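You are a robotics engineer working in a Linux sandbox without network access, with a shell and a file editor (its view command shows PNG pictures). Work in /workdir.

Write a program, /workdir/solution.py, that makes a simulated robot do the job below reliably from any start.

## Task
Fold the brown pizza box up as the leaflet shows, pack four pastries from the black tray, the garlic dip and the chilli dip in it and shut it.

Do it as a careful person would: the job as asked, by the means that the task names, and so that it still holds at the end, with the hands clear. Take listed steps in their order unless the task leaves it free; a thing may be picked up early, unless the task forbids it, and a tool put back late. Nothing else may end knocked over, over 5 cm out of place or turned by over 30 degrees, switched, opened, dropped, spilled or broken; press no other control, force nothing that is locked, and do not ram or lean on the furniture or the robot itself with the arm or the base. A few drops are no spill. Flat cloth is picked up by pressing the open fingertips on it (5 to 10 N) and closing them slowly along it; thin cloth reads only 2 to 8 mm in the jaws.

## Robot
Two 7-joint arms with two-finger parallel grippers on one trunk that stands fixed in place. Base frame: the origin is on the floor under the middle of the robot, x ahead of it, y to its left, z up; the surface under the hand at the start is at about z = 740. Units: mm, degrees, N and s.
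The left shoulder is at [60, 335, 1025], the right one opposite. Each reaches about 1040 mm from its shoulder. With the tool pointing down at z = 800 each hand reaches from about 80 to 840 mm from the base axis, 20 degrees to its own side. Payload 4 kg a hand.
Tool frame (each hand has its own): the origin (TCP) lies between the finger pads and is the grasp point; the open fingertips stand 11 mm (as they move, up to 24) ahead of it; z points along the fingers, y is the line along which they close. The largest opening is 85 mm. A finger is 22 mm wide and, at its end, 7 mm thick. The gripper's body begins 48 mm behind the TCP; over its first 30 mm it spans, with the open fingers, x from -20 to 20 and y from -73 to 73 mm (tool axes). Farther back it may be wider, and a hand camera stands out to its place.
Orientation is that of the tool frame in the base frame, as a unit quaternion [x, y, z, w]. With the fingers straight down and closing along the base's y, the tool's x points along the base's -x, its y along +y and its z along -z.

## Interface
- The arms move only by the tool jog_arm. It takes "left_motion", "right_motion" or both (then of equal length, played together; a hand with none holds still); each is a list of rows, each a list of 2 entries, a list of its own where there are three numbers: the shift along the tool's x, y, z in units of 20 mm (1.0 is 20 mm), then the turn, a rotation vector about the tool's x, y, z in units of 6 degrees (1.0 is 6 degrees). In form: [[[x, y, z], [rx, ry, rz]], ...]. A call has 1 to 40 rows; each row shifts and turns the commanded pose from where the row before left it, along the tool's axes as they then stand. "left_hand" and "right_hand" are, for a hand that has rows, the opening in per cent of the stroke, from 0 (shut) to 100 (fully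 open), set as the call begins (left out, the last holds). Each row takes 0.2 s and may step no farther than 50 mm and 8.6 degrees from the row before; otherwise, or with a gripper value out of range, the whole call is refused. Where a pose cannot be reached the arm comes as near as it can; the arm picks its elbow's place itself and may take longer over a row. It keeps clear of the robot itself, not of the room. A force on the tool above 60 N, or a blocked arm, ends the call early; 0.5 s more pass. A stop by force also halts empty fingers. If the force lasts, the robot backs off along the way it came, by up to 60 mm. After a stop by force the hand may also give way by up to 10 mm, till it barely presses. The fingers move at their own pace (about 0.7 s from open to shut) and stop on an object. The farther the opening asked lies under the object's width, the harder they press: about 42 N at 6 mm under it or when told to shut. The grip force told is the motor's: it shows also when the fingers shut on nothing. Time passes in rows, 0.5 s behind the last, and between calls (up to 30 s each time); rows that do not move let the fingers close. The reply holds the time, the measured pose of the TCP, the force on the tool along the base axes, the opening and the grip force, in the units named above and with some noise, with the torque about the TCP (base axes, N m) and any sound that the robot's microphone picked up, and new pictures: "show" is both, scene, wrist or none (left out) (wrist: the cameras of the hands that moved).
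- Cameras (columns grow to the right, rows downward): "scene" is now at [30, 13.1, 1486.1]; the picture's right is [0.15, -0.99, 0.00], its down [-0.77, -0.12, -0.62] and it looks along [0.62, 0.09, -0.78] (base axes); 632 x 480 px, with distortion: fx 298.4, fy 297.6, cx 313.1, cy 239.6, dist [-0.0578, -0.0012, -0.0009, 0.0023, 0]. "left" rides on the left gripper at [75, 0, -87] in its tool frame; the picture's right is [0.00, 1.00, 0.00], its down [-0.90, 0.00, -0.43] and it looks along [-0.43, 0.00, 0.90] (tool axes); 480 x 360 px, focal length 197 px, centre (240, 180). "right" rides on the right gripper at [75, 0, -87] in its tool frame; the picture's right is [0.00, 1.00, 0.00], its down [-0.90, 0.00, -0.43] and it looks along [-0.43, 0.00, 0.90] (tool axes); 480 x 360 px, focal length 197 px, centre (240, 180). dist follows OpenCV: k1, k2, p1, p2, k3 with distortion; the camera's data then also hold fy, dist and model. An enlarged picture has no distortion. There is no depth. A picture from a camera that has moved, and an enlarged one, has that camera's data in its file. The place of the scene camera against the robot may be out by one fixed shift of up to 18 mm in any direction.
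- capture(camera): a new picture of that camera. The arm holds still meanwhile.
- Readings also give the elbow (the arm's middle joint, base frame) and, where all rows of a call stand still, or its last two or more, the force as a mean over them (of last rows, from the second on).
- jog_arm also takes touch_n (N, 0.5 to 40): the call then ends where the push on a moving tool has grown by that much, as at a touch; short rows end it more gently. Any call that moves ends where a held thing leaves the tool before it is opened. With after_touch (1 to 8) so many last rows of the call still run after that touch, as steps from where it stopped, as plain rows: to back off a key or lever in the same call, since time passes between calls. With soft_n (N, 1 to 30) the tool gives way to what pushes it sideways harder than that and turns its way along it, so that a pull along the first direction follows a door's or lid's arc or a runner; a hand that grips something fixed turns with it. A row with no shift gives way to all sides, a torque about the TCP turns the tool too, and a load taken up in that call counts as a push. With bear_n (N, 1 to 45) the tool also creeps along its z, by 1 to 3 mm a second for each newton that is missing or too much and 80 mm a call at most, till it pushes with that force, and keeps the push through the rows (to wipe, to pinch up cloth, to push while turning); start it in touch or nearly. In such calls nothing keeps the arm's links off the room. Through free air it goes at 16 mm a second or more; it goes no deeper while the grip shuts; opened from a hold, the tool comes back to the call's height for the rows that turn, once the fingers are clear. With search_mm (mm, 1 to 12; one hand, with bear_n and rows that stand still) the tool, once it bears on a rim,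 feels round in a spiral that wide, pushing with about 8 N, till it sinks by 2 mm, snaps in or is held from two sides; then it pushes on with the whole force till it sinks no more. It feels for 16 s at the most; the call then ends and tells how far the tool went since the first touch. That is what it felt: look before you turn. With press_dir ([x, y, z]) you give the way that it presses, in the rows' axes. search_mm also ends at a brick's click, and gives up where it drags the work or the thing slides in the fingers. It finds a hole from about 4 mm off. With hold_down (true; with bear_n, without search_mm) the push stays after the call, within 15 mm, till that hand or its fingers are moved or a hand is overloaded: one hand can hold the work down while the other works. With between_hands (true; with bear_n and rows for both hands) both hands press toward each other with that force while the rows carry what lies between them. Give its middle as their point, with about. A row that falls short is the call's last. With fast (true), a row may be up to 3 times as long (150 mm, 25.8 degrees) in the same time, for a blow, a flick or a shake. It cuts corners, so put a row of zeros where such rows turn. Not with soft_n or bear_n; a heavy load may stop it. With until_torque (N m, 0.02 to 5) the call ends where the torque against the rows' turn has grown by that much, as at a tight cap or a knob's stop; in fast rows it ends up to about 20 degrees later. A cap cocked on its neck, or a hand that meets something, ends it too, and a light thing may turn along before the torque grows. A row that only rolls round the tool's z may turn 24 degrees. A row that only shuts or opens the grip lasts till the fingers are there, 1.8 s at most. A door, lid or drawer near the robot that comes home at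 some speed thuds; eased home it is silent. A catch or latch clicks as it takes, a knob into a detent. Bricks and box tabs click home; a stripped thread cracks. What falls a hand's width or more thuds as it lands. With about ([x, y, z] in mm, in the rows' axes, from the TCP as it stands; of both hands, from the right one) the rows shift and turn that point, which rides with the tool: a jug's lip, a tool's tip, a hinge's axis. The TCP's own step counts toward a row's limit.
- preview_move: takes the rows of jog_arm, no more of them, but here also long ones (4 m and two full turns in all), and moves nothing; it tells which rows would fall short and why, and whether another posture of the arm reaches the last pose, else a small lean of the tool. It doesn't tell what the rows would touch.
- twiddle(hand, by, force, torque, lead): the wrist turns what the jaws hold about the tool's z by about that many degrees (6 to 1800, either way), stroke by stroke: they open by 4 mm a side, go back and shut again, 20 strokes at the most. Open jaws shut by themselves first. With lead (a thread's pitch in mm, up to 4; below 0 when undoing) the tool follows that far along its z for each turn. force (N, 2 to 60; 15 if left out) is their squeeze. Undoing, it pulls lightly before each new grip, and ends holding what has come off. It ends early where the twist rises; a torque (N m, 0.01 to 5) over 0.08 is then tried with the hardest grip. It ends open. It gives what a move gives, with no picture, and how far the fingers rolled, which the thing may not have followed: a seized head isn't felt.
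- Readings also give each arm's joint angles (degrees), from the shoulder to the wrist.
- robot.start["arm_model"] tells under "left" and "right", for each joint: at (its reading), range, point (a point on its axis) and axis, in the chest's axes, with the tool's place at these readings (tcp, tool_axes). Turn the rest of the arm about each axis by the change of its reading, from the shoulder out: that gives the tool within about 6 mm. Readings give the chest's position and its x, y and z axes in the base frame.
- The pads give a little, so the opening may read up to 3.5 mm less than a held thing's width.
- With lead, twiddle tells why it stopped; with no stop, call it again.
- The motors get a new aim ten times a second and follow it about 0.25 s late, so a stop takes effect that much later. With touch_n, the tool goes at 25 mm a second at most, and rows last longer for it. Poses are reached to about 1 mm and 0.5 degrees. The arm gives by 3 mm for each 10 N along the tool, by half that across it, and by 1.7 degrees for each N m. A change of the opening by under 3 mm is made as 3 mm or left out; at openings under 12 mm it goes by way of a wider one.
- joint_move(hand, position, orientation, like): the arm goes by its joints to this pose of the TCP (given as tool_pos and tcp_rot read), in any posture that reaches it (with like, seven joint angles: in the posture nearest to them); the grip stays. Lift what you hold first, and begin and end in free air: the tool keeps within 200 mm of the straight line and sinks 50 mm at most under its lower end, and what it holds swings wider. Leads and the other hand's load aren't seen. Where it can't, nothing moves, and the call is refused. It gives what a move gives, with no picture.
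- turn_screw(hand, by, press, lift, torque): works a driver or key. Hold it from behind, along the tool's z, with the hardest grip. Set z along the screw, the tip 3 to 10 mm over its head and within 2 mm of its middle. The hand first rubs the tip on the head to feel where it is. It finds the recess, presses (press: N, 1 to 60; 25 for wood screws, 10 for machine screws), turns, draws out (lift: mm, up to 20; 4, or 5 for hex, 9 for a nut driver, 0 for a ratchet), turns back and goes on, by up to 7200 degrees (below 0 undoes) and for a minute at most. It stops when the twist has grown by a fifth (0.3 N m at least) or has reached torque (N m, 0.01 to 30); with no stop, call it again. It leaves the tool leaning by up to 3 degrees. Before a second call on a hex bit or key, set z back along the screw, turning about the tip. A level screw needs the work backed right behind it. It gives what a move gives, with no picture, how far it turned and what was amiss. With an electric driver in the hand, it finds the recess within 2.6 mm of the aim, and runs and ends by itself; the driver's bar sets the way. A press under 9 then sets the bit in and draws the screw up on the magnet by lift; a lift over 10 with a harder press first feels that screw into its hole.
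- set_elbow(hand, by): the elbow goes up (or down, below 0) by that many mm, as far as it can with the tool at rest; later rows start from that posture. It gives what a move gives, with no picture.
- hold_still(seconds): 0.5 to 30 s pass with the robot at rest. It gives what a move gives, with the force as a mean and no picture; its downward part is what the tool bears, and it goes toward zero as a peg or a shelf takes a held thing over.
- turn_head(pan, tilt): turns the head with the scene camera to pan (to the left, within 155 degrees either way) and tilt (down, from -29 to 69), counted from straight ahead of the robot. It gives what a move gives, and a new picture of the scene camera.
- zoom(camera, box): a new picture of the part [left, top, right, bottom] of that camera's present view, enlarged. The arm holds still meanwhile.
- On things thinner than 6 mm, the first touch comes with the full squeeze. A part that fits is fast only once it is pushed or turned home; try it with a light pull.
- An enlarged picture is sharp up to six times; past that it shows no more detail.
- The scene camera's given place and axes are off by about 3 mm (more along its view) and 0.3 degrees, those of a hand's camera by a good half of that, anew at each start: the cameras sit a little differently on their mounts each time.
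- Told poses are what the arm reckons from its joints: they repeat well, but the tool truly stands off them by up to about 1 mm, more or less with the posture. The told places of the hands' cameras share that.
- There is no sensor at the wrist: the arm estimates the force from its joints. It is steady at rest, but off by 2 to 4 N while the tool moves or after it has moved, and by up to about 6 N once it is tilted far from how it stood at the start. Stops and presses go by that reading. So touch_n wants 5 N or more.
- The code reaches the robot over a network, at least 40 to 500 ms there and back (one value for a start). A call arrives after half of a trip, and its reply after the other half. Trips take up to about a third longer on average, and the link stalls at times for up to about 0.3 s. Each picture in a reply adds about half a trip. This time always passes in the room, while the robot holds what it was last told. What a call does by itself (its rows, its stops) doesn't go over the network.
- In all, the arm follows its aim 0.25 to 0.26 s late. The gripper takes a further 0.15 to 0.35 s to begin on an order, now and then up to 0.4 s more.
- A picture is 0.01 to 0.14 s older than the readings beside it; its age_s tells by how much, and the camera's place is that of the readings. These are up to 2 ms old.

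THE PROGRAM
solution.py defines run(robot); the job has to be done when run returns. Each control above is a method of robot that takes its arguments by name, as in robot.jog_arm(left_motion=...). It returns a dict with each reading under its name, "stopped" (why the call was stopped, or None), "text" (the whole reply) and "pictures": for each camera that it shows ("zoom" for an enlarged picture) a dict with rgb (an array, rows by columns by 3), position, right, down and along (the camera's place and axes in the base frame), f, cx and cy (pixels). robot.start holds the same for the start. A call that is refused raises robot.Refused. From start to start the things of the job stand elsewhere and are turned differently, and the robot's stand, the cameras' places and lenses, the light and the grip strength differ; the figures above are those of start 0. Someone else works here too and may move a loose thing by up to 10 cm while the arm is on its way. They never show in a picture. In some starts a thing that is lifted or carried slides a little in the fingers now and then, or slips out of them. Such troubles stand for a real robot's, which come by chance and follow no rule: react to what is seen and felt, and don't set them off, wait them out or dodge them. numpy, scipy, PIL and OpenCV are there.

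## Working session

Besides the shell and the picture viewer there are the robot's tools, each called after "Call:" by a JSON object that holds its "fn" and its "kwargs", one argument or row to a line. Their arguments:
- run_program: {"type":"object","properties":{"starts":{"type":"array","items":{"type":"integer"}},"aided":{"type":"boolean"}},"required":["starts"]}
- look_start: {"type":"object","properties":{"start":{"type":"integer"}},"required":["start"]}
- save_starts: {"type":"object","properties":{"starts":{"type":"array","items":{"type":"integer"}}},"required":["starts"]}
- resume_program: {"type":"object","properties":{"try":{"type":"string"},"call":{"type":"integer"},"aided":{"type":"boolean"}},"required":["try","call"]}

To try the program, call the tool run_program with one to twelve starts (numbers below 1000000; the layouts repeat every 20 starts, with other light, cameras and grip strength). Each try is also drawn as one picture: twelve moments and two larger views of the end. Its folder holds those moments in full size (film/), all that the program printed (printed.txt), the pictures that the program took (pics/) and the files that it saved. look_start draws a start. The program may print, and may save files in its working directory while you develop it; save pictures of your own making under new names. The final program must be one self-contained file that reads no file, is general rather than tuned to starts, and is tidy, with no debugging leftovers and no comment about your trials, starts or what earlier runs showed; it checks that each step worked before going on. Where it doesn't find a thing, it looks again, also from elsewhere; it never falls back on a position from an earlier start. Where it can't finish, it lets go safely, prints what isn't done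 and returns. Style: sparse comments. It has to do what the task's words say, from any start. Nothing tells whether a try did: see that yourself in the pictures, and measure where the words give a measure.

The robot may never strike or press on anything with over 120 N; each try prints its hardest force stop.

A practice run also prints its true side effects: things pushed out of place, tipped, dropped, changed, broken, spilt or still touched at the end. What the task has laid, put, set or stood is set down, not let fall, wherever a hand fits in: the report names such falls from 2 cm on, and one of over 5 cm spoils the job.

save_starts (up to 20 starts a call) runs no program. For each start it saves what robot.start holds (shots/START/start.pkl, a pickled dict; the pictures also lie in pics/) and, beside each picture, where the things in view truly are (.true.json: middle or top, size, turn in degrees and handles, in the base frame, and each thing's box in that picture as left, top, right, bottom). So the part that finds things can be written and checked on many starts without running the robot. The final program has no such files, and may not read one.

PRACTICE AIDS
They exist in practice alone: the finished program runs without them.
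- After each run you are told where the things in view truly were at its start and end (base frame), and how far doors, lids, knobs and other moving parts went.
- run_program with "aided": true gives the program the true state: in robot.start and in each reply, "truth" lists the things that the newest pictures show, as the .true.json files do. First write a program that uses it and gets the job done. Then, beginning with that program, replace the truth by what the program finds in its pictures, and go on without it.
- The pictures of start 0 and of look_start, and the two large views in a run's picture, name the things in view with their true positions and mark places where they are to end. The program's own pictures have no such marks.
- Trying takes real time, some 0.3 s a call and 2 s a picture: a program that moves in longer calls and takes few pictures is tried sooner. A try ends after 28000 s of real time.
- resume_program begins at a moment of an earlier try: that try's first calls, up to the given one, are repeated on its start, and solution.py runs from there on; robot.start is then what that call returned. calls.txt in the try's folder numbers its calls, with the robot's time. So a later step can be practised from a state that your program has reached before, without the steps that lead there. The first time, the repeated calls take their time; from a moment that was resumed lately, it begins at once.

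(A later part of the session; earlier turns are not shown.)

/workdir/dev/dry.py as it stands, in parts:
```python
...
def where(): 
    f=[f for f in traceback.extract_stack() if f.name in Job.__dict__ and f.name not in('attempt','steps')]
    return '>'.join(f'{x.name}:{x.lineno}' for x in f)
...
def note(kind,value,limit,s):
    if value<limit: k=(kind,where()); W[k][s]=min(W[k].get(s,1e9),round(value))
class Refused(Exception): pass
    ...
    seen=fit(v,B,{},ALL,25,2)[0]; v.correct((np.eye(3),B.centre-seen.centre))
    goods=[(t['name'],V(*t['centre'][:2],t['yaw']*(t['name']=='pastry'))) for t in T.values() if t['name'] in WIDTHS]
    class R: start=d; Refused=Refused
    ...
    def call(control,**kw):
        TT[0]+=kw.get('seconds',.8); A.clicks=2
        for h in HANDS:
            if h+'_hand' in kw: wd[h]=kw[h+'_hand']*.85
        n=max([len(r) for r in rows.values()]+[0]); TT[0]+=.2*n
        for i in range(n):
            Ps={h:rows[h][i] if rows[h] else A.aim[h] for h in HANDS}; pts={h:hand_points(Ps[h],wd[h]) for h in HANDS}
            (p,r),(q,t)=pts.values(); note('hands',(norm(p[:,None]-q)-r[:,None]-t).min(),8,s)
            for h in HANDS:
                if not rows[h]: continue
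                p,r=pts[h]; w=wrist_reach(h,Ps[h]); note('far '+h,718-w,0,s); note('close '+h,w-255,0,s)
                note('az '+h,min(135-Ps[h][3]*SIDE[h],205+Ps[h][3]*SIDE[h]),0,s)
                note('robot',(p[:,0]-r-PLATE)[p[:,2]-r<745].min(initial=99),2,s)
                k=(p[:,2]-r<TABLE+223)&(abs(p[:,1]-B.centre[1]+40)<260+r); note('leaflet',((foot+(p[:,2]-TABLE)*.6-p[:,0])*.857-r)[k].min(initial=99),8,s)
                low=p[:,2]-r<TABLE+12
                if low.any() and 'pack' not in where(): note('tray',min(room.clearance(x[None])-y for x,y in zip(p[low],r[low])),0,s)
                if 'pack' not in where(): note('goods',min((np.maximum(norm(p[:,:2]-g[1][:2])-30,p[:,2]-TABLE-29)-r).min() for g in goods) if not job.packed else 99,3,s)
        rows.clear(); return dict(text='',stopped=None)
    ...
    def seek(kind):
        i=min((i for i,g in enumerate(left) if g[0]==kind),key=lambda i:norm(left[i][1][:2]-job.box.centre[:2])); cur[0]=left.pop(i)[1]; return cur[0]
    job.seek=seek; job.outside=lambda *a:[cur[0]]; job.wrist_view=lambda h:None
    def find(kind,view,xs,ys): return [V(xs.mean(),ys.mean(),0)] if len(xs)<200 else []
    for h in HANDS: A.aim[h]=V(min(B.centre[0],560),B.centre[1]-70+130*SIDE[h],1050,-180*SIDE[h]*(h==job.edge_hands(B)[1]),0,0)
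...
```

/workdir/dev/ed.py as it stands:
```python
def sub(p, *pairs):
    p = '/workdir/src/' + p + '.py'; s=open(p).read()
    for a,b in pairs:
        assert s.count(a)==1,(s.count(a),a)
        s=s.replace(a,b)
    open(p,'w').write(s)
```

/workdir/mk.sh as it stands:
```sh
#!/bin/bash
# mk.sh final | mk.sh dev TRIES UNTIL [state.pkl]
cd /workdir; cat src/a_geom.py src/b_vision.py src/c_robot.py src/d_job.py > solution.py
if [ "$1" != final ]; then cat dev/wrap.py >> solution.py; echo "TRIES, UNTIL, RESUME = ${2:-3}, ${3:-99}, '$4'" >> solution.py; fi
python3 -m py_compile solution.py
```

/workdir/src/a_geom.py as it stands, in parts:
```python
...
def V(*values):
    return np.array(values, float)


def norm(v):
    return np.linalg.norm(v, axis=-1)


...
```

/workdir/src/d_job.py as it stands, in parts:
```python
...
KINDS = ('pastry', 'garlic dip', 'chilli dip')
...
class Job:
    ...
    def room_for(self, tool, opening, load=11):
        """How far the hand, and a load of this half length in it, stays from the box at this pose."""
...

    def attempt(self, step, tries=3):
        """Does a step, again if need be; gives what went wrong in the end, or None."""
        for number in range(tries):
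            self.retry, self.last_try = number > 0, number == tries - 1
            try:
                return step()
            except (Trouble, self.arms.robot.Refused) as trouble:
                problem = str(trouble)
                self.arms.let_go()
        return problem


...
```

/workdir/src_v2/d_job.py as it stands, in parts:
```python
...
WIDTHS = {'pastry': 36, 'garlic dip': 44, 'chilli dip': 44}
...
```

```bash
cd /workdir && sed -n 585,660p src/d_job.py; cat src/c_robot.py
```

```text
        else:
            # The flap stays short of square: pressing on the front wall, it keeps the lid shut.
            spot, crease, azimuth, leans = (0, -190), (0, -286), 90, [(0, -42)]
            fold, limits = (102, (7, 9, 10), 1, 40), (46, 35)

        def leaf():
            return Leaf(self.box, crease, (sx, sy), 42)
        if self.retry:
            self.aside()
            self.measure_lid()
        if self.angle(name) < 15 or not self.angle('floor'):
            self.lay_on_lid()
        lean = easiest(folder, leans, lambda lean: [shift(leaf().finger(25, azimuth, lean), 12 * sx * X)])
        slant = (0, -10 if sx < 0 else 15)
        arms.go({holder: [self.box.pose((*spot, 175), 90, slant)], folder: [shift(leaf().finger(25, azimuth, lean), 165 * Z)]},
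                widths={holder: 85, folder: 0})
        self.locate(['front', name])
        held = self.hold(holder, self.box, spot, 90, slant, 28)
        self.bend(folder, name, leaf(), azimuth, lean, *fold)
        self.unhold(holder, held)
        self.aside()
        self.locate(['front', name])
        self.measure_panel(name)
        self.demand(name, *limits)

    def outside(self, kind, view, middle, halves, step, fallen):
        """The things of this kind in the picture that are not packed yet, the nearest to the middle first."""
        things = find(kind, view, middle[0] + span(halves[0], step), middle[1] + span(halves[1], step), fallen)
        packed = [self.box.point(*slot[1:3])[:2] for slot in self.packed]
        return sorted((thing for thing in things if thing[0] > self.edge and all(norm(thing[:2] - at) > 20 for at in packed)),
                      key=lambda thing: norm(thing[:2] - middle[:2]))

    def hand_for(self, spot):
        """Gives the hand on this spot's side, and takes the other away from the box."""
        hand, other = HANDS[::1 if spot[1] > self.box.centre[1] - 80 * self.box.front else -1]
        if abs(self.arms.aim[other][1] - self.box.centre[1]) < 380:
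            away = V(min(self.box.centre[0], 520), self.box.centre[1] + 430 * SIDE[other], TABLE + 150)
            self.travel(other, np.r_[away, self.arms.aim[other][3], 0, 0])
        return hand

    def look_from_above(self, kind, spot):
        hand, spot = self.hand_for(spot), V(*spot[:2], TABLE + 150)
        spot[2] = max(spot[2], self.headroom(spot))
        self.travel(hand, within_reach(hand, np.r_[spot, 0, 0, 0]), width=85, show='wrist')
        return self.outside(kind, self.wrist_view(hand), spot, (160, 160), 1.5, True)

    def look_from_afar(self, kind, side, fallen):
        middle = V(self.edge + 250, 340 * side, TABLE)
        things = self.outside(kind, self.scene(middle, 370), middle, (270, 370), 1.5, fallen)
        return sorted(things, key=lambda thing: (thing[3] != UPRIGHT, norm(thing[:2] - self.box.centre[:2])))

    def looks(self, kind):
        """Looks where a thing was lost, then on its usual side, on the other, and where the box may hide it."""
        usual = 1 if kind == 'pastry' else -1
        if self.lost is not None:
            yield self.look_from_above(kind, self.lost)
        yield from (self.look_from_afar(kind, side, False) for side in (usual, -usual))
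        self.park()
        yield from (self.look_from_afar(kind, side, True) for side in (usual, -usual))
        yield from (self.look_from_above(kind, self.box.point(x, y)) for x, y in ((0, 0), (160, 0), (160, -230), (0, -330)))

    def wrist_view(self, hand):
        return View(self.arms.read['pictures'][hand])

    def headroom(self, points):
        """The least height at which a hand clears the box's walls and its raised lid at these places."""
        lid, (x, y, _) = corners(self.angles, family('lid')), self.box.local(points).T
        by_lid = (abs(x) < 210) & (y < -60) & (y > lid[:, 1].min() - 110)
        return TABLE + np.where(by_lid, lid[:, 2].max() + 42, np.where((abs(x) < 190) & (abs(y) < 170), 92, 0))

    def travel(self, hand, tool, **options):
        """Goes to a pose, over the box where that is in the way."""
        marks = np.linspace(self.arms.aim[hand], tool, 13)
        floor = self.headroom(marks[:, :3])
        marks[:, 2] = np.max([marks[:, 2], floor, np.r_[floor[1:], 0], np.r_[0, floor[:-1]]], 0)
        self.arms.move(hand, *[within_reach(hand, mark) for mark in marks], tool, **options)


def wrist_reach(hand, tool):
    return norm(tool[:3] - 309.5 * orient(*tool[3:])[:, 2] - V(60, 335 * SIDE[hand], 1025))


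def easiest(hand, options, poses):
    """The first option for which all poses(option) are within the arm's reach, else the one that comes nearest."""
    return min(options, key=lambda option: max(max(268 - reach, reach - 705, 0)
                                               for reach in (wrist_reach(hand, tool) for tool in poses(option))))


class Chain:
    """An arm's kinematics."""

    def __init__(self, model, chest):
        self.axes, self.points = unit(V(*model['axis'])), V(*model['point']) + chest
        self.at, self.range = V(*model['at']), V(*model['range'])
        self.tcp, self.tool = V(*model['tcp']) + chest, V(*model['tool_axes']).T

    def forward(self, joints):
        R, t, points, axes = np.eye(3), np.zeros(3), [], []
        for axis, point, angle in zip(self.axes, self.points, joints - self.at):
            points.append(R @ point + t)
            axes.append(R @ axis)
            turn = rot(axis, angle)
            R, t = R @ turn, t + R @ (point - turn @ point)
        tcp = R @ self.tcp + t
        return tcp, R @ self.tool, np.vstack([np.cross(axes, tcp - points).T, np.transpose(axes)])

    def solve(self, tool, joints):
        weights = V(1, 1, 1, 300, 300, 300)
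        for _ in range(80):
            tcp, R, J = self.forward(joints)
            J = J * weights[:, None]
            error = np.r_[tool[:3] - tcp, Rotation.from_matrix(orient(*tool[3:]) @ R.T).as_rotvec()] * weights
            change = np.degrees(J.T @ np.linalg.solve(J @ J.T + 25 * np.eye(6), error))
            joints = np.clip(joints + change * 15 / max(15, abs(change).max()), *self.range.T)
            if abs(change).max() < .1:
                break
        return joints


class Arms:
    """Moves the hands through poses in the base frame."""

    def __init__(self, robot):
        self.robot, self.read, self.clicks = robot, dict(robot.start), 0
        self.chains = {hand: Chain(robot.start['arm_model'][hand], V(*self.read['chest position'])) for hand in HANDS}
        self.aim = {hand: V(0, 0, 0, -35 * SIDE[hand], 0, 0) for hand in HANDS}
        self.taken_at = {}
        for hand in HANDS:
            self.sync(hand)

    def call(self, control, **arguments):
        reply = getattr(self.robot, control)(**arguments)
        self.read.update(reply)
        self.clicks += sum(line.count('click') for line in reply['text'].split('\n') if 'heard' in line)
        return reply

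    def measured(self, hand):
        R = Rotation.from_quat(self.read[hand + '_tcp_rot']).as_matrix()
        return posed(self.read[hand + '_tool_pos'], R, self.aim[hand][3])

    def sync(self, hand):
        self.aim[hand] = self.measured(hand)

    def width(self, hand):
        return self.read[hand + '_grip_width']

    def force(self, hand):
        return norm(V(*self.read[hand + '_force']))

    def lag(self, hand):
        return norm(self.measured(hand)[:3] - self.aim[hand][:3])

    def squeeze(self, hand):
        return self.read[hand + '_finger_force']

    def pressing(self, hand, tool, force):
        """The aim that makes the springy arm push with this force when the tool is held at this pose."""
        chain = self.chains[hand]
        _, R, J = chain.forward(chain.solve(tool, V(*self.read[hand + '_joint angles'])))
        give = J[:3] @ np.diag(V(.82, 1.13, 1.25, .6, 2.1, 2.6, 0) * 1e-6) @ J[:3].T + R @ np.diag([.1, .1, .29]) @ R.T
        return shift(tool, give @ force)

    def swing(self, hand, tool):
        """Goes to the pose by the joints, with the elbow up."""
        side = SIDE[hand]
        bearing = heading(tool[:2] - V(60, 335 * side))
        like = self.chains[hand].solve(tool, V(-bearing * side, 30, 0, 85, 0, 65, (bearing - tool[3]) * side))
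        self.call('joint_move', hand=hand, position=tool[:3].tolist(), like=like.tolist(),
                  orientation=Rotation.from_matrix(orient(*tool[3:])).as_quat().tolist())
        self.aim[hand] = tool

    def row(self, hand, tool):
        R, step = orient(*self.aim[hand][3:]), tool[:3] - self.aim[hand][:3]
        self.aim[hand] = tool
        return [(R.T @ step / 20).tolist(), (Rotation.from_matrix(R.T @ orient(*tool[3:])).as_rotvec(True) / 6).tolist()]

    def go(self, ways, step=46, turn=8.2, widths=None, **options):
        """Takes each hand through its poses, by at most so many mm and degrees a row."""
        hands, count = list(ways), max(map(len, ways.values()))
        marks = np.stack([[self.aim[hand], *way] + [way[-1]] * (count - len(way)) for hand, way in ways.items()], 1)
        path = []
        for a, b in zip(marks, marks[1:]):
            change = b - a
            rows = max(norm(change[:, :3]).max() / step, (abs(change[:, 3]) + norm(change[:, 4:])).max() / turn)
            path += list(np.linspace(a, b, int(rows - 1e-6) + 2)[1:])
        options.update({hand + '_hand': width / .85 for hand, width in (widths or {}).items() if width is not None})
        while path:
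            part, path = path[:40], path[40:]
            motions = {hand + '_motion': [self.row(hand, tools[i]) for tools in part] for i, hand in enumerate(hands)}
            reply = self.call('jog_arm', **motions, **options)
            short = 'out of reach' in reply['text'] or any(self.lag(hand) > 8 + 1.1 * self.force(hand) for hand in hands)
            for hand in hands:
                free = self.aim[hand][2] > TABLE + 90 and self.force(hand) < 4.5 and hand not in self.taken_at
                if reply['stopped'] or short or free and self.lag(hand) > 2.3:
                    self.sync(hand)
            if not reply['stopped'] and not short:
                continue
            if 'left the tool' not in (reply['stopped'] or '') or any(hand in self.taken_at for hand in hands):
                raise Trouble(reply['stopped'] or 'a pose was out of reach')
            path = part + path
            now = V(*[self.aim[hand] for hand in hands])
            path = path[norm((path - now).reshape(len(path), -1)).argmin():]
            return self.go({hand: [tools[i] for tools in path] for i, hand in enumerate(hands)}, step, turn, **options)

    def move(self, hand, *way, width=None, **options):
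        self.go({hand: way}, widths={hand: width}, **options)

    def rise(self, hand, height, **options):
        self.move(hand, shift(self.aim[hand], height * Z), **options)

    def grip(self, hand, width, rows=3):
        self.move(hand, *[self.aim[hand]] * rows, width=width)

    def release(self, hand, width):
        self.taken_at.pop(hand, None)
        self.grip(hand, width)

    def wait(self, seconds):
        self.call('hold_still', seconds=seconds)

    def let_go(self):
        """Sets down what is held and draws both hands up and out."""
        for hand in sorted(HANDS, key=lambda hand: (hand in self.taken_at, -norm(self.aim[hand][4:]))):
            if hand in self.taken_at:
                level = self.taken_at.pop(hand)
                with contextlib.suppress(Trouble, self.robot.Refused):
                    self.wait(.5)
                    if self.squeeze(hand) > .6:
                        self.rise(hand, min(0, level - self.aim[hand][2]), touch_n=7)
                with contextlib.suppress(Trouble, self.robot.Refused):
                    self.grip(hand, max(32, self.width(hand) + 8))
            with contextlib.suppress(Trouble, self.robot.Refused):
                if self.aim[hand][2] < TABLE + 150:
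                    self.move(hand, drawn_back(self.aim[hand], 45), step=10)
                    self.rise(hand, max(0, TABLE + 160 - self.aim[hand][2]))
            self.sync(hand)
```

```bash
cd /workdir && sed -n 185,342p src/b_vision.py; cat dev/short.py dev/edj.py
```

```text
# A thing on the table is [x, y, heading, how it lies]; one on its side is rolled a quarter turn about its heading.
UPRIGHT, ON_SIDE, UPSIDE_DOWN = range(3)


def gap(points, things):
    """The least distance from these points to any of these things."""
    least = np.inf
    for kind, thing in things:
        core, radius = ((23, 8), 10) if kind == 'pastry' else ((0, 0), 22)
        beyond = abs((points - thing[:2]) @ rot(Z, thing[2])[:2, :2]) - core
        least = min(least, norm(np.maximum(beyond, 0)).min() - radius)
    return least


def peaks(score, least, apart):
    found, score = [], score.copy()
    while score.max() > least and len(found) < 14:
        i, j = np.unravel_index(score.argmax(), score.shape)
        found.append((i, j))
        cv2.circle(score, (int(j), int(i)), apart, -1, -1)
    return found


def striped(view, thing):
    """Whether three dark stripes, no redder than the crust between them, lie across this place."""
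    slant, across = np.meshgrid(span(25.3, 2.1), span(9, 3), indexing='ij')
    grid = np.stack([slant - .45 * across, across, 0 * across], -1) @ rot(Z, thing[2]).T + V(*thing[:2], TABLE + 25)
    profile = view.sample(view.rgb, grid).mean(1) + 1
    red, yellowness = profile[:, 0], profile[:, 1] / profile[:, 0]
    dark = [k + red[k:k + 3].argmin() for k in (3, 11, 19)]
    contrast = np.log((np.minimum(red[:-1:8], red[8::8]) + 20) / (red[dark] + 20))
    tint = yellowness[dark] - np.minimum(np.maximum(yellowness[:-1:8], yellowness[8::8]), .8)
    return contrast.min() > .1 and contrast.mean() > .25 and tint.min() > -.085


def find_pastries(view, xs, ys):
    """The upright pastries, known by their three slanted stripes."""
    step = xs[1] - xs[0]
    picture, valid = view.plan(xs, ys, TABLE + 25)
    light = np.log(picture[..., 0] + 20)
    golden = (picture[..., 0] - picture[..., 2]) / (picture.sum(2) + 30)
    x, y = np.meshgrid(span(32, step), span(32, step), indexing='ij')
    turns, scores = np.arange(0, 180, 7.5), []
    for turn in turns:
        along, across = x * cos(turn) + y * sin(turn), y * cos(turn) - x * sin(turn)
        slant = along + .45 * across
        top = np.float32((abs(slant) < 25) & (abs(along) < 27) & (abs(across) < 12.5))
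        top /= top.sum()
        stripes = np.exp(-(wrap(slant, 16.8) / 2.2) ** 2 / 2)
        stripes = (top * stripes).sum() - stripes
        stripes = np.float32(top * stripes / np.sqrt((top * stripes ** 2).sum()))
        spread = cv2.filter2D(light ** 2, -1, top) - cv2.filter2D(light, -1, top) ** 2
        scores.append(cv2.filter2D(light, -1, stripes) / np.sqrt(abs(spread) + .006))
    scores, found = np.array(scores), []
    for i, j in peaks(scores.max(0) * valid * (cv2.GaussianBlur(golden, (0, 0), 6 / step) > .1), .5, int(30 / step)):
        k = scores[:, i, j].argmax()
        before, best, after = scores[[k - 1, k, (k + 1) % len(turns)], i, j]
        thing = V(xs[i], ys[j], turns[k] + 3.75 * (after - before) / (2 * best - before - after + 1e-6), UPRIGHT)
        if striped(view, thing) and gap(thing[None, :2], [('pastry', other) for other in found]) > 13:
            found.append(thing)
    return found


def find_dips(view, xs, ys, channel):
    """The round lids of this pure colour; their print and glare are filled in."""
    step = xs[1] - xs[0]
    picture, valid = view.plan(xs, ys, TABLE + 28)
    ratio = picture[..., channel] / (np.delete(picture, channel, 2).max(2) + 12)
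    coloured, lid = np.uint8(valid & (ratio > (1.8, 1.1)[channel])), np.zeros(valid.shape, np.float32)
    for outline in cv2.findContours(coloured, cv2.RETR_EXTERNAL, cv2.CHAIN_APPROX_SIMPLE)[0]:
        cv2.fillConvexPoly(lid, cv2.convexHull(outline), 1)
    radius = np.hypot(*np.meshgrid(span(30, step), span(30, step)))
    disc = np.float32(np.clip((22.5 - radius) / 2, -1, 1) * (radius < 29))
    score = cv2.filter2D(lid, -1, disc / disc[disc > 0].sum())
    return [V(xs[i], ys[j], 0, UPRIGHT) for i, j in peaks(score, .45, int(35 / step))]


def solid(length, width, squareness, levels):
    """Points round a body whose rounded outline is scaled at each level."""
    turns = np.arange(0, 360, 15)
    outline = np.c_[cos(turns), sin(turns)]
    outline *= V(length, width) / 2 / np.linalg.norm(outline, squareness, axis=1)[:, None]
    return np.vstack([np.c_[scale * outline, 0 * turns + z] for z, scale in levels])


def silhouettes(kind, turn, lie, eye, step):
    """Masks of a pastry, or of a dip's lid and tub, as seen from `eye` on a level plane 15 mm over the table."""
    if kind == 'pastry':
        parts, roll = [solid(66, 36, 4, ((-11.5, .93), (-5, 1), (4, .97), (11.5, .65)))], 90 * lie
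    else:
        parts, roll = [solid(44, 44, 2, ((8, 1), (12.5, 1))), solid(44, 44, 2, ((-12.5, .8), (8, .94)))], (0, 79, 180)[lie]
    R, half, masks = rot(Z, turn) @ rot(X, roll), int(50 / step), []
    level = 15 + (np.vstack(parts) @ R[2]).min()
    for part in parts:
        part = part @ R.T - level * Z
        seen = eye[:2] + (part[:, :2] - eye[:2]) * eye[2] / (eye[2] - part[:, 2:])
        hull = cv2.convexHull(np.int32((seen[:, ::-1] / step + half) * 16))
        masks.append(cv2.fillConvexPoly(np.zeros((2 * half + 1,) * 2, np.uint8), hull, 1, shift=4))
    if kind != 'pastry':
        hidden = int(R[:, 2] @ eye > 0)
        masks[hidden] &= 1 - masks[1 - hidden]
    return masks


def colours(kind, picture):
    """Maps of a pastry's crust, or of a dip's lid and its white tub."""
    logs = np.log(picture + 20)
    if kind == 'pastry':
        return [np.clip(logs[..., 0] - logs[..., 2], .3, 1.3)]
    channel = int(kind == 'garlic dip')
    pure = logs[..., channel] - np.delete(logs, channel, 2).max(2)
    white = np.clip(1.5 - 5 * np.ptp(logs, axis=2), 0, 1) * np.clip((picture[..., 2] - 70) / 50, 0, 1)
    return [np.clip((pure - (.3, -.03)[channel]) / (.4, .2)[channel], 0, 1), white / 2]


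def find_lying(kind, view, xs, ys):
    """Things that lie any way up, known by their outlines."""
    step, eye = xs[1] - xs[0], view.eye - V(xs.mean(), ys.mean(), TABLE + 15)
    picture, valid = view.plan(xs, ys, TABLE + 15)
    valid = cv2.erode(np.uint8(valid), np.ones((int(40 / step),) * 2))
    maps, turns, scores = colours(kind, picture), np.arange(0, 360, 7.5), []
    flat = [(turn, UPSIDE_DOWN) for turn in turns[:24]] if kind == 'pastry' else [(0, UPRIGHT), (0, UPSIDE_DOWN)]
    poses = flat + [(turn, ON_SIDE) for turn in turns]
    for turn, lie in poses:
        masks = silhouettes(kind, turn, lie, eye, step)
        window = np.float32(cv2.distanceTransform(1 - np.max(masks, 0), cv2.DIST_L2, 3) * step < 7)
        count, product, spread, size = window.sum(), 0, 0, 0
        for colour, mask, weight in zip(maps, masks, (1, .5)):
            kernel = np.float32(weight * window * (mask - mask.sum() / count))
            product += cv2.filter2D(colour, -1, kernel)
            spread += cv2.filter2D(colour ** 2, -1, window) - cv2.filter2D(colour, -1, window) ** 2 / count
            size += (kernel ** 2).sum()
        scores.append(product / np.sqrt(size * (spread + .004 * count)))
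    scores = np.array(scores)
    return [V(xs[i], ys[j], *poses[scores[:, i, j].argmax()]) for i, j in peaks(scores.max(0) * valid, .58, int(33 / step))]


def golden(view, thing):
    """Whether a bright, yellow patch at this place is warmer than what lies round it and ends where a pastry would."""
    along, across = np.meshgrid(V(-44, -40, -26, -8, 8, 26, 40, 44), span(10, 5), indexing='ij')
    grid = np.stack([along, across, 0 * along], -1) @ rot(Z, thing[2]).T + V(*thing[:2], TABLE + 15)
    logs = np.log(view.sample(view.rgb, grid).mean(1) + 20)
    inside, ends = logs[2:6].mean(0), V(logs[:2].mean(0), logs[6:].mean(0))
    around = np.log(view.plan(thing[0] + span(70, 5), thing[1] + span(70, 5))[0].reshape(-1, 3) + 20)
    warmth, lit = inside[0] - inside[2], around[around[:, 0] > min(inside[0], around[:, 0].max()) - .5]
    return (norm(inside - ends).min() > .14 and inside[0] > np.percentile(around[:, 0], 75) - .45
            and warmth > np.median(lit[:, 0] - lit[:, 2]) + .11 and inside[1] - inside[2] > .62 * warmth)


def find(kind, view, xs, ys, fallen=False):
    """The upright things of this kind in the picture and, if one may have fallen, the others too."""
    upright = find_pastries(view, xs, ys) if kind == 'pastry' else find_dips(view, xs, ys, int(kind == 'garlic dip'))
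    lying = find_lying(kind, view, xs, ys) if fallen else []
    if kind != 'pastry':
        return lying[:1] or upright
    return upright + [thing for thing in lying
                      if golden(view, thing) and gap(thing[None, :2], [(kind, other) for other in upright]) > 10]
import sys,re,glob
run=sorted(glob.glob(f'/workdir/runs/{sys.argv[1]}*'))[-1]; a,b=(int(sys.argv[2]),int(sys.argv[3])) if len(sys.argv)>3 else (0,9999); full=len(sys.argv)>4; n=0
for l in open(run+'/log.txt'):
    l=l.rstrip(); m=re.match(r'#(\d+) t=(\d+) (\w+) (\S*)(.*)',l)
    if m:
        n=int(m[1])
        if not a<=n<=b or m[3] in('zoom','hold_still') and '>>' not in l: continue
        out=[]
        for h,p,lag,F,w,g in re.findall(r'(l|r) p=\[(.*?)\] lag=\[(.*?)\] F=\[(.*?)\] w=(\S+) g=(\S+)',l):
            f=lambda s:','.join(f'{float(x):.0f}' for x in s.split()).replace('-0,','0,'); big=lambda s,t:sum(float(x)**2 for x in s.split())>t*t
            if full or big(lag,3) or big(F,5) or 0<float(w)<30: out.append(f"{h} "+(f'p={f(p)} ' if full else '')+f"lag={f(lag)} F={f(F)} w={w}"+(f' g={g}' if full else ''))
        if out or '>>' in l: print(f'#{n}','>'.join(m[4].split('>')[:2]),*out,l[l.index('>>'):][:110] if '>>' in l else '')
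    elif a<=n<=b: print(re.sub(r' +',' ',l)[:170])
exec(open('/workdir/dev/ed.py').read())
s=open('/workdir/src/d_job.py').read()
def between(a,b,new):
    global s
    assert s.count(a)==1,(s.count(a),a)
    i=s.index(a); j=s.index(b,i); s=s[:i]+new+s[j:]
def rep(a,b,n=1):
    global s
    assert s.count(a)==n,(s.count(a),a); s=s.replace(a,b)
def done(): open('/workdir/src/d_job.py','w').write(s)
```

```bash
cd /workdir && python3 - <<'E'
s=open('dev/dry.py').read()
s=s.replace("goods=[(t['name'],V(*t['centre'][:2],t['yaw']*(t['name']=='pastry'))) for t in T.values() if t['name'] in WIDTHS]","goods=[(t['name'],V(*t['centre'][:2],t['yaw']*(t['name']=='pastry'),0)) for t in T.values() if t['name'] in KINDS]")
s=s.replace("    job.seek=seek; job.outside=lambda *a:[cur[0]]; job.wrist_view=lambda h:None\n    def find(kind,view,xs,ys): return [V(xs.mean(),ys.mean(),0)] if len(xs)<200 else []",
"    job.looks=lambda kind:[[seek(kind)]]; job.outside=lambda *a:[cur[0]]; job.wrist_view=lambda h:None\n    def find(kind,view,xs,ys,fallen=False): return [V(xs.mean(),ys.mean(),0,0)] if len(xs)<200 else [g for k,g in left if k==kind and norm(g[:2]-cur[0][:2])<130]")
s=s.replace("if 'pack' not in where(): note('goods'","if 'pack' in where() and not any(k in where() for k in('set_down','filled')): note('box',job.room_for(Ps[h],wd[h],34 if h in A.taken_at else 11),4,s)\n                if 'pack' not in where(): note('goods'")
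open('dev/dry.py','w').write(s)
E
time python3 dev/dry.py 2>&1 | cut -c1-220
```

```text
0 edge 349.0 45[387. 121.] 70[501. 121.] 69 47 12 41 72 29 29 22[501. 121.] 16 25 23 23 23 31 25 41 total 644
1 edge 249.0 43[331. -43.] 64[437. -35.] 69 47 12 41 72 29 29 22[437. -35.] 16 23 23 23 23 31 26 41 total 634
2 edge 299.0 43[339. -27.] 64[481. -19.] 69 47 12 41 72 29 29 22[481. -19.] 16 23 22 22 21 31 25 41 total 629
3 edge 301.0 45[339.  93.] 71[477.  93.] 69 47 12 41 72 29 29 22[477.  93.] 16 23 22 21 23 31 25 41 total 638
4 edge 250.0 42[331.  88.] 70[420.  88.] 69 47 12 43 73 29 29 22[432. 136.] 16 21 23 26 25 31 27 41 total 645
5 edge 350.0 44[388. 106.] 70[502. 106.] 69 47 12 41 72 29 29 22[502. 106.] 16 23 23 22 23 31 25 41 total 638
6 edge 351.0 45[389.  15.] 64[503.  15.] 69 47 12 41 72 29 29 22[503.  15.] 16 23 22 22 23 31 26 41 total 633
7 edge 351.0 45[389. 150.] 70[503. 146.] 69 47 12 41 72 29 29 22[503. 146.] 16 23 24 22 21 31 25 41 total 639
8 edge 299.0 43[339.  86.] 71[487.  94.] 69 47 12 41 72 29 29 22[487.  94.] 16 23 21 22 21 31 25 41 total 635
9 edge 201.0 42[322. 114.] 69[389. 130.] 69 47 12 41 75 29 29 22[389. 130.] 16 23 22 21 21 31 26 41 total 635
10 edge 301.0 44[339.  47.] 71[483.  43.] 69 47 12 41 72 29 29 22[483.  43.] 16 21 24 22 23 31 25 41 total 638
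11 edge 394.0 44[432. -33.] 64[546. -33.] 69 47 12 41 73 29 29 22[546. -33.] 16 23 24 22 23 31 25 41 total 634
12 edge 350.0 43[388.  86.] 70[502.  86.] 69 47 12 43 72 29 29 22[502. 118.] 16 21 22 22 23 31 25 41 total 636
13 edge 301.0 44[339. -54.] 64[477. -54.] 69 47 12 41 72 29 29 22[477. -54.] 16 23 22 22 23 31 25 41 total 631
14 edge 299.0 46[339. -49.] 64[481. -49.] 69 47 12 41 72 29 29 22[481. -49.] 16 23 22 21 21 31 27 41 total 633
15 edge 350.0 43[388. -27.] 64[502. -19.] 69 47 12 41 72 29 29 22[502. -19.] 16 23 23 23 23 31 26 41 total 634
16 edge 400.0 46[438.  49.] 70[552.  49.] 69 47 12 41 72 29 29 22[552.  49.] 16 23 21 22 21 31 25 41 total 637
17 edge 350.0 45[388. -62.] 64[502. -62.] 69 47 12 41 73 29 29 22[502. -62.] 16 23 26 23 23 31 25 41 total 638
18 edge 251.0 44[331. -78.] 70[439. -78.] 69 47 12 41 72 29 29 22[439. -78.] 16 30 27 29 29 26 21 43 total 656
19 edge 350.0 45[388.   7.] 64[502.  -1.] 69 47 12 43 72 29 29 22[502.  19.] 16 23 21 22 21 32 25 41 total 634
close right lay_on_lid:1267>start_crease:1244 n 1 [(9, -12)]
close right lay_on_lid:1267>start_crease:1247 n 1 [(9, -9)]
goods front_wall:1121 n 1 [(4, 1)]
room far_side:985>slide_to_edge:964 n 3 [(14, -22), (0, -15), (7, -5)]
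real	1m28.505s
user	1m27.406s
sys	0m0.346s
```

```bash
cd /workdir && sed -i 's/def attempt(self, step, tries=3):/def attempt(self, step, tries=4):/' src/d_job.py && grep -h "=== 12" runs/052_start20[258]/log.txt runs/037_start23/log.txt; ls runs | tail -30 | tr '\n' ' '; ./mk.sh dev 4 99 /workdir/runs/052_start202/state12.pkl
```

```text
=== 12 pack a pastry from call 230
=== 12 pack a pastry from call 247
=== 12 pack a pastry from call 233
=== 12 pack a pastry from call 240
045_start100 045_start102 045_start38 046_start38 047_start100 047_start102 047_start38 048_start100 048_start102 048_start38 049_start100 049_start102 050_start100 050_start102 050_start38 051_start100 051_start102 052_start200 052_start201 052_start202 052_start203 052_start204 052_start205 052_start206 052_start207 052_start208 052_start209 053_start209 054_start209 055_start202 
```

Call:
{"fn": "resume_program", "kwargs": {
  "try": "052_start202",
  "call": 230,
  "aided": true
}}

```text
start 202: the program ran to its end; ended at 832 s after 119 calls; force stops 0; side effects: none; picture: runs/056_start202/film.png
truly, at the start (base frame, mm): brown pizza box middle [448.0, -27.0, 741.0], turned -180.0 degrees; pastry middle [636.0, 313.0, 755.0], turned -76.0 degrees; brown pizza box inside top [448.0, -28.0, 743.0], turned -180.0 degrees; pastry middle [569.0, 300.0, 755.0], turned -79.0 degrees; pastry middle [502.0, 288.0, 755.0], turned -82.0 degrees; pastry middle [435.0, 276.0, 755.0], turned -85.0 degrees; garlic dip middle [561.0, -423.0, 756.0], turned 97.0 degrees; chilli dip middle [650.0, -411.0, 756.0], turned 97.0 degrees; black tray middle [535.0, 294.0, 745.0], turned -80.0 degrees; brown pizza box inner wall middle [448.0, 138.0, 741.0], turned to -0.0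 degrees (shut 90.0, open 0.0); brown pizza box wall top middle [448.0, 109.0, 741.0], turned to -0.0 degrees (shut 90.0, open 0.0); brown pizza box front wall middle [448.0, 81.0, 741.0], turned to -0.0 degrees (shut 90.0, open 0.0); brown pizza box left front ear middle [575.0, 81.0, 741.0], turned to -0.0 degrees (shut 90.0, open 0.0); brown pizza box left back ear middle [576.0, -133.0, 741.0], turned to 0.0 degrees (shut 90.0, open 0.0); brown pizza box back wall middle [449.0, -134.0, 741.0], turned to -0.0 degrees (shut 90.0, open 0.0); brown pizza box left lid wing middle [566.0, -239.0, 741.0], turned to 0.0 degrees (shut 90.0, open 0.0)
truly, at the end (base frame, mm): brown pizza box middle [486.0, -35.0, 741.0], turned 179.0 degrees; pastry middle [429.0, -68.0, 754.0], turned -1.0 degrees; brown pizza box inside top [486.0, -37.0, 743.0], turned 179.0 degrees; pastry middle [432.0, -7.0, 754.0], turned -90.0 degrees; pastry middle [482.0, -8.0, 754.0], turned -91.0 degrees; pastry middle [535.0, -10.0, 754.0], turned -91.0 degrees; brown pizza box wall top middle [486.0, 43.0, 793.0], turned to 87.7 degrees (shut 90.0, open 0.0); brown pizza box front wall middle [486.0, 47.0, 767.0], turned to 89.4 degrees (shut 90.0, open 0.0); brown pizza box inner wall middle [486.0, 40.0, 768.0], turned to 91.5 degrees (shut 90.0, open 0.0); brown pizza box lid flap middle [486.0, 35.0, 770.0], turned to 86.8 degrees (shut 90.0, open 0.0); white tray middle [606.0, -417.0, 745.0], turned 97.0 degrees; black tray middle [535.0, 294.0, 745.0], turned -80.0 degrees; brown pizza box lid middle [485.0, -42.0, 792.0], turned to 92.9 degrees (shut 90.0, open 0.0); brown pizza box right lid wing middle [391.0, -38.0, 772.0], turned to 97.1 degrees (shut 90.0, open 0.0); brown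 pizza box left lid wing middle [580.0, -40.0, 772.0], turned to 97.5 degrees (shut 90.0, open 0.0); brown pizza box right side middle [384.0, -34.0, 767.0], turned to 90.1 degrees (shut 90.0, open 0.0)
truly, parts that move: brown pizza box inner wall turns from 90 (shut) to 0 (open) degrees: -0 at the start, -0 to 91.5 on the way, 91.5 at the end; brown pizza box wall top turns from 90 (shut) to 0 (open) degrees: -0 at the start, -0 to 87.7 on the way, 87.7 at the end; brown pizza box front wall turns from 90 (shut) to 0 (open) degrees: -0 at the start, -0 to 89.5 on the way, 89.4 at the end; brown pizza box left front ear turns from 90 (shut) to 0 (open) degrees: -0 at the start, -0 to 89.6 on the way, 89.6 at the end; brown pizza box left back ear turns from 90 (shut) to 0 (open) degrees: 0 at the start, 0 to 90 on the way, 89.5 at the end; brown pizza box back wall turns from 90 (shut) to 0 (open) degrees: -0 at the start, -0 to 90.5 on the way, 87.6 at the end; brown pizza box left lid wing turns from 90 (shut) to 0 (open) degrees: 0 at the start, 0 to 97.7 on the way, 97.5 at the end; brown pizza box lid flap turns from 90 (shut) to 0 (open) degrees: 54.9 at the start, 54.9 to 118.8 on the way, 86.8 at the end
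TROUBLE #237 stopped in row 6 (left hand): the held thing left the tool; the commanded pose is now the measured one ['pack:1527', 'carry_to_wall:1500', 'move:666']
DONE 832.2
```

```bash
cd /workdir && python3 dev/short.py 056 230 275 full; ls runs/056_start202/pics | head -30 | tr '\n' ' '
```

```text
#232 pack:1522>take:1460 l p=430,293,826,-84,0,0 lag=-2,-1,-1 F=0,1,-2 w=54.5 g=0.1 
#233 pack:1522>take:1472 l p=434,274,821,-84,0,0 lag=-2,-1,-0 F=-1,1,-2 w=54.5 g=0.1 
#234 pack:1522>take:1472 l p=434,274,776,-84,0,0 lag=-2,-1,-0 F=0,-1,-0 w=54.5 g=0.0 
#235 pack:1522>take:1472 l p=434,274,776,-84,0,0 lag=-2,0,0 F=0,0,1 w=32.5 g=3.8 
#236 pack:1526 l p=434,274,809,-84,0,0 lag=-1,0,-0 F=1,0,-2 w=32.0 g=3.3 
#237 pack:1527>carry_to_wall:1500 l p=431,96,809,-1,0,0 lag=1,117,0 F=0,1,1 w=30.5 g=0.0 >> stopped in row 6 (left hand): the held thing left the tool; the commanded pose is now the measured one
TROUBLE stopped in row 6 (left hand): the held thing left the tool; the commanded pose is now the measured one ['pack:1527', 'carry_to_wall:1500', 'move:666', 'go:659']
 EST Rs=90 Ls=90 Rfe=90 Lfe=90 Rbe=84 Lbe=86 fw=90 wt=88 iw=92 bw=36 flap=54 Rw=95 Lw=97 clicks 2 edge 297.0
#238 t=592 hold_still
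#239  l p=433,213,809,-56,0,0 lag=0,0,0 F=0,1,1 w=38.5 g=0.1 
#240  l p=433,213,854,-56,0,0 lag=0,0,0 F=-1,1,-1 w=38.5 g=0.0 
#241  l p=433,213,900,-56,0,0 lag=0,0,1 F=0,-1,-0 w=38.5 g=0.1 
#242 pack:1515>aside:804 l p=486,174,959,-56,0,10 lag=0,0,-0 F=-1,1,-2 w=38.5 g=0.0 r p=480,-436,959,88,0,-10 lag=0,0,-0 F=0,1,-2 w=0.0 g=20.1 
 LOC [484. -36.1],-0.5 moved=0 score=0.84 err=[-1. -0.1],0.5 tilt=0 fw=89 wt=88 iw=92 flap=55 Rw=98
#244 pack:1517>looks:1336 l p=433,213,890,0,0,0 lag=1,0,-1 F=1,0,1 w=84.8 g=0.1 
#245 pack:1522>take:1460 l p=424,263,826,-70,0,0 lag=1,0,-0 F=0,1,-0 w=54.0 g=0.1 
#246 pack:1522>take:1460 l p=439,290,821,-72,0,0 lag=0,0,-0 F=-1,0,-1 w=48.0 g=0.0 
#247 pack:1522>take:1472 l p=443,272,816,-72,0,0 lag=0,0,-0 F=-1,1,0 w=48.0 g=0.0 
#248 pack:1522>take:1472 l p=443,272,771,-72,0,0 lag=0,0,-0 F=-1,-1,-1 w=47.5 g=0.1 
#249 pack:1522>take:1472 l p=443,272,771,-72,0,0 lag=0,0,0 F=-1,-1,-1 w=32.0 g=3.1 
#250 pack:1526 l p=443,272,804,-72,0,0 lag=0,0,0 F=-1,0,-1 w=32.0 g=2.8 
#251 pack:1527>carry_to_wall:1500 l p=431,96,804,0,0,0 lag=0,0,-0 F=-1,0,-1 w=32.0 g=3.6 
 LOC [484. -36.1],-0.5 moved=0 score=0.81 err=[-1. -0.1],0.5 tilt=0 Rs=90 Ls=90 Rbe=86 fw=89 wt=88 iw=92 flap=55
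#253 pack:1529>travel:1356 l p=430,-68,832,0,0,0 lag=0,0,-0 F=0,0,-2 w=32.0 g=3.4 
#254 pack:1532>set_down:1397 l p=430,-68,778,0,0,0 lag=1,0,-0 F=-1,-1,-2 w=32.0 g=3.9 
#255 pack:1532>set_down:1399 l p=430,-68,770,0,0,0 lag=1,0,0 F=0,0,-1 w=32.0 g=3.2 
#256 pack:1532>set_down:1400 l p=430,-68,770,0,0,0 lag=1,0,0 F=0,0,-1 w=43.5 g=0.0 
#257 pack:1532>set_down:1401 l p=430,-68,795,0,0,0 lag=1,0,0 F=0,0,-2 w=43.5 g=0.1 
#258 pack:1533>filled:1506 l p=430,-68,840,0,0,0 lag=0,0,0 F=-1,0,-0 w=43.5 g=0.1 
 EST Rs=90 Ls=90 Rfe=90 Lfe=90 Rbe=84 Lbe=86 fw=90 wt=88 iw=92 bw=36 flap=54 Rw=95 Lw=97 clicks 2 edge 297.0
=== 13 pack a pastry from call 258
#260 pack:1522>take:1460 l p=502,270,821,99,0,0 lag=0,0,0 F=-1,0,-0 w=54.5 g=0.0 
#261 pack:1522>take:1472 l p=500,288,816,98,0,0 lag=0,0,0 F=-1,0,-0 w=54.5 g=0.1 
#262 pack:1522>take:1472 l p=500,288,771,98,0,0 lag=0,0,0 F=0,1,-0 w=54.5 g=0.1 
#263 pack:1522>take:1472 l p=500,288,771,98,0,0 lag=0,0,0 F=0,1,0 w=32.5 g=3.1 
#264 pack:1526 l p=500,288,804,98,0,0 lag=0,0,1 F=0,1,-2 w=32.5 g=3.8 
#265 pack:1527>carry_to_wall:1500 l p=435,96,804,90,0,0 lag=1,0,-0 F=-1,0,-2 w=32.5 g=3.2 
 LOC [484.2 -35.9],-0.6 moved=1 score=0.81 err=[-0.8 0.1],0.4 tilt=0 Rs=90 Ls=90 Rbe=86 fw=89 wt=88 iw=92 flap=55
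#267 pack:1529>travel:1356 l p=434,-7,832,89,0,0 lag=0,0,-0 F=0,0,-1 w=32.5 g=2.8 
#268 pack:1532>set_down:1397 l p=434,-7,778,89,0,0 lag=0,1,-1 F=0,0,-1 w=32.5 g=3.0 
#269 pack:1532>set_down:1399 l p=434,-7,770,89,0,0 lag=0,0,0 F=0,0,-0 w=32.5 g=3.4 
#270 pack:1532>set_down:1400 l p=434,-7,770,89,0,0 lag=0,0,-1 F=0,0,-1 w=42.8 g=0.0 
#271 pack:1532>set_down:1401 l p=434,-7,795,89,0,0 lag=0,0,-0 F=-1,0,0 w=42.8 g=0.1 
#272 pack:1533>filled:1506 l p=434,-7,840,89,0,0 lag=1,0,0 F=1,1,-3 w=42.8 g=0.1 
 EST Rs=90 Ls=90 Rfe=90 Lfe=90 Rbe=84 Lbe=86 fw=90 wt=88 iw=92 bw=36 flap=54 Rw=95 Lw=97 clicks 2 edge 297.0
=== 14 pack a pastry from call 272
#274 pack:1522>take:1460 l p=572,283,821,102,0,0 lag=0,0,-0 F=0,1,-1 w=54.0 g=0.0 
#275 pack:1522>take:1472 l p=568,301,816,102,0,0 lag=0,0,-0 F=0,1,0 w=54.0 g=0.0 
275_zoom.json 275_zoom.png 276_zoom.json 276_zoom.png 277_left.json 277_left.png 288_zoom.json 288_zoom.png 289_left.json 289_left.png 290_left.json 290_left.png 292_left.json 292_left.png 298_zoom.json 298_zoom.png 304_left.json 304_left.png 305_zoom.json 305_zoom.png 306_left.json 306_left.png 313_zoom.json 313_zoom.png 319_left.json 319_left.png 320_zoom.json 320_zoom.png 321_left.json 321_left.png 
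```

View /workdir/runs/056_start202/film.png

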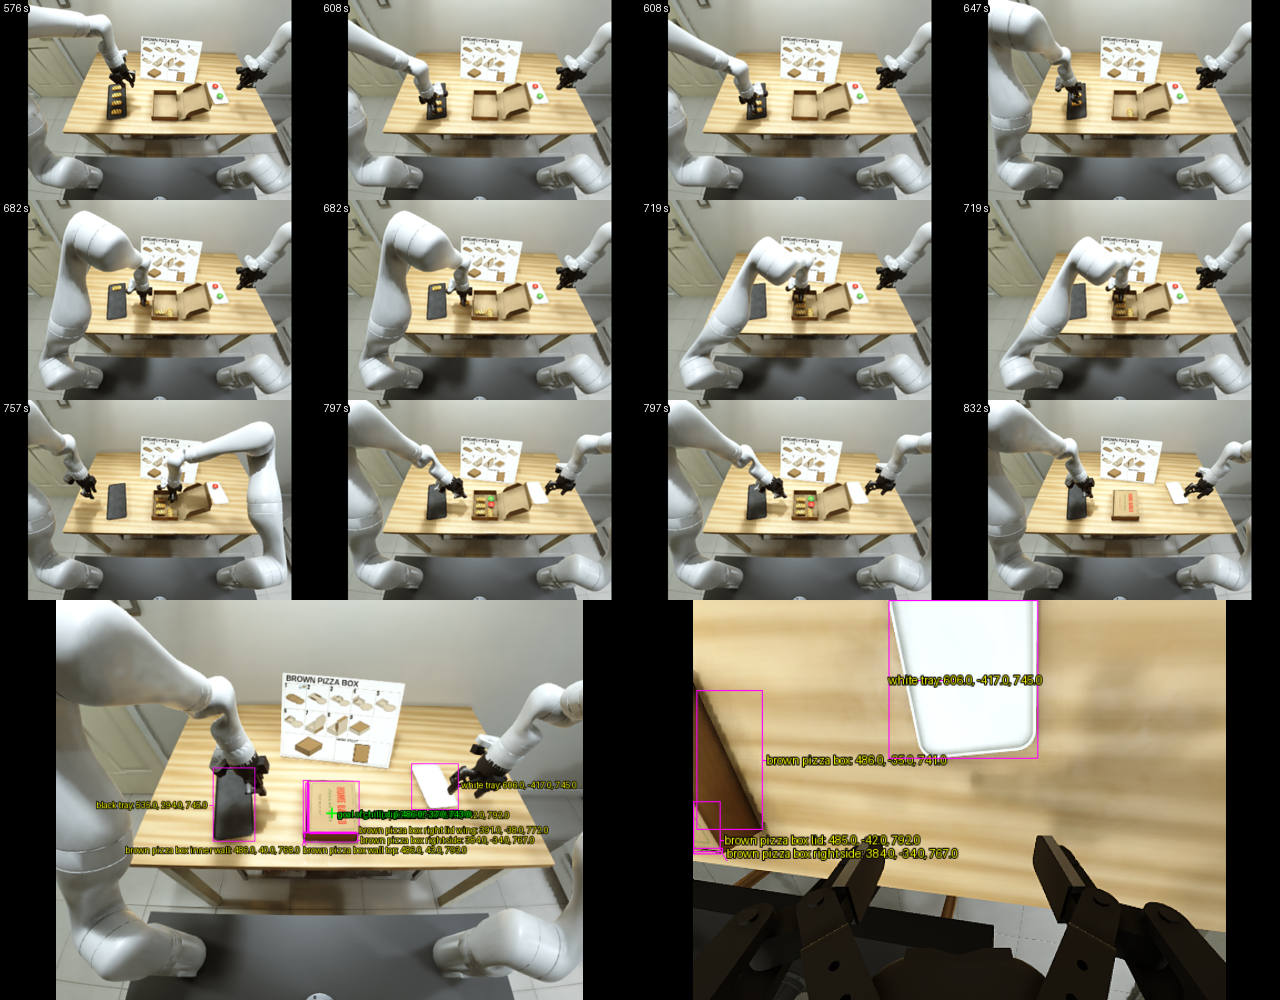

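```bash
cd /workdir && grep -n "over_rim\|rim" src_v2/d_job.py | head; grep -h "pack.*w=3[12]\.[05] " runs/052_start20*/log.txt | grep -o "p=\[[^]]*\]" | awk '{print $0}' | tr -d 'p=[]' | awk '{z=int($3+.5); if (z<780) c[z]++} END{for(k in c) print k,c[k]}'; sed -n '/^class Room/,/^# A thing/p' src/b_vision.py
```

```text
396:        """Raises the front wall and rolls its rim and inner wall over the ears."""
446:        self.angles.update({'front': 90, 'rim': 88, 'inner': 92, 'far side': 90, 'near side': 90,
450:        """Presses the rim until the inner wall's tabs click into the floor."""
453:        self.locate(['rim'])
669:            tool = self.jaws(hand, kind, thing, turn, self.over_rim(fingers(thing, turn, opening)))
674:    def over_rim(self, points):
675:        """The height of fingertips at these places that keeps them off a tray's rim."""
687:        tool = self.jaws(hand, 'pastry', pastry, across, self.over_rim(fingers(pastry, across, 80)))
770 9
771 9
775 7
776 7
778 10
class Room:
    """How far each place on the table is from the things that stand on it."""
    STEP = 2.5

    def __init__(self, view, edge):
        xs, ys = np.arange(edge + 8, edge + 600, self.STEP), span(650, self.STEP)
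        picture, valid = view.plan(xs, ys, TABLE + 6)
        warmth = cv2.blur(picture[..., 0] - picture[..., 2], (2, 2))
        plain = np.uint8(valid & (warmth < .35 * np.median(warmth[valid])))
        plain, taken = cv2.morphologyEx(plain, cv2.MORPH_OPEN, np.ones((3, 3))), np.zeros_like(plain)
        for outline in cv2.findContours(plain, cv2.RETR_EXTERNAL, cv2.CHAIN_APPROX_SIMPLE)[0]:
            if cv2.contourArea(outline) * self.STEP ** 2 > 4000:
                cv2.fillConvexPoly(taken, cv2.convexHull(outline), 1)
        taken = np.pad(taken, ((80, 0), (0, 0)))
        outside, inside = (cv2.distanceTransform(mask, cv2.DIST_L2, 5) for mask in (1 - taken, taken))
        self.corner, self.free = V(xs[0] - 80 * self.STEP, ys[0]), (outside - inside) * self.STEP

    def clearance(self, points):
        cells = np.clip((points[..., :2] - self.corner) / self.STEP + .5, 0, V(*self.free.shape) - 1).astype(int)
        return self.free[cells[..., 0], cells[..., 1]].min(-1)


# A thing on the table is [x, y, heading, how it lies]; one on its side is rolled a quarter turn about its heading.
```

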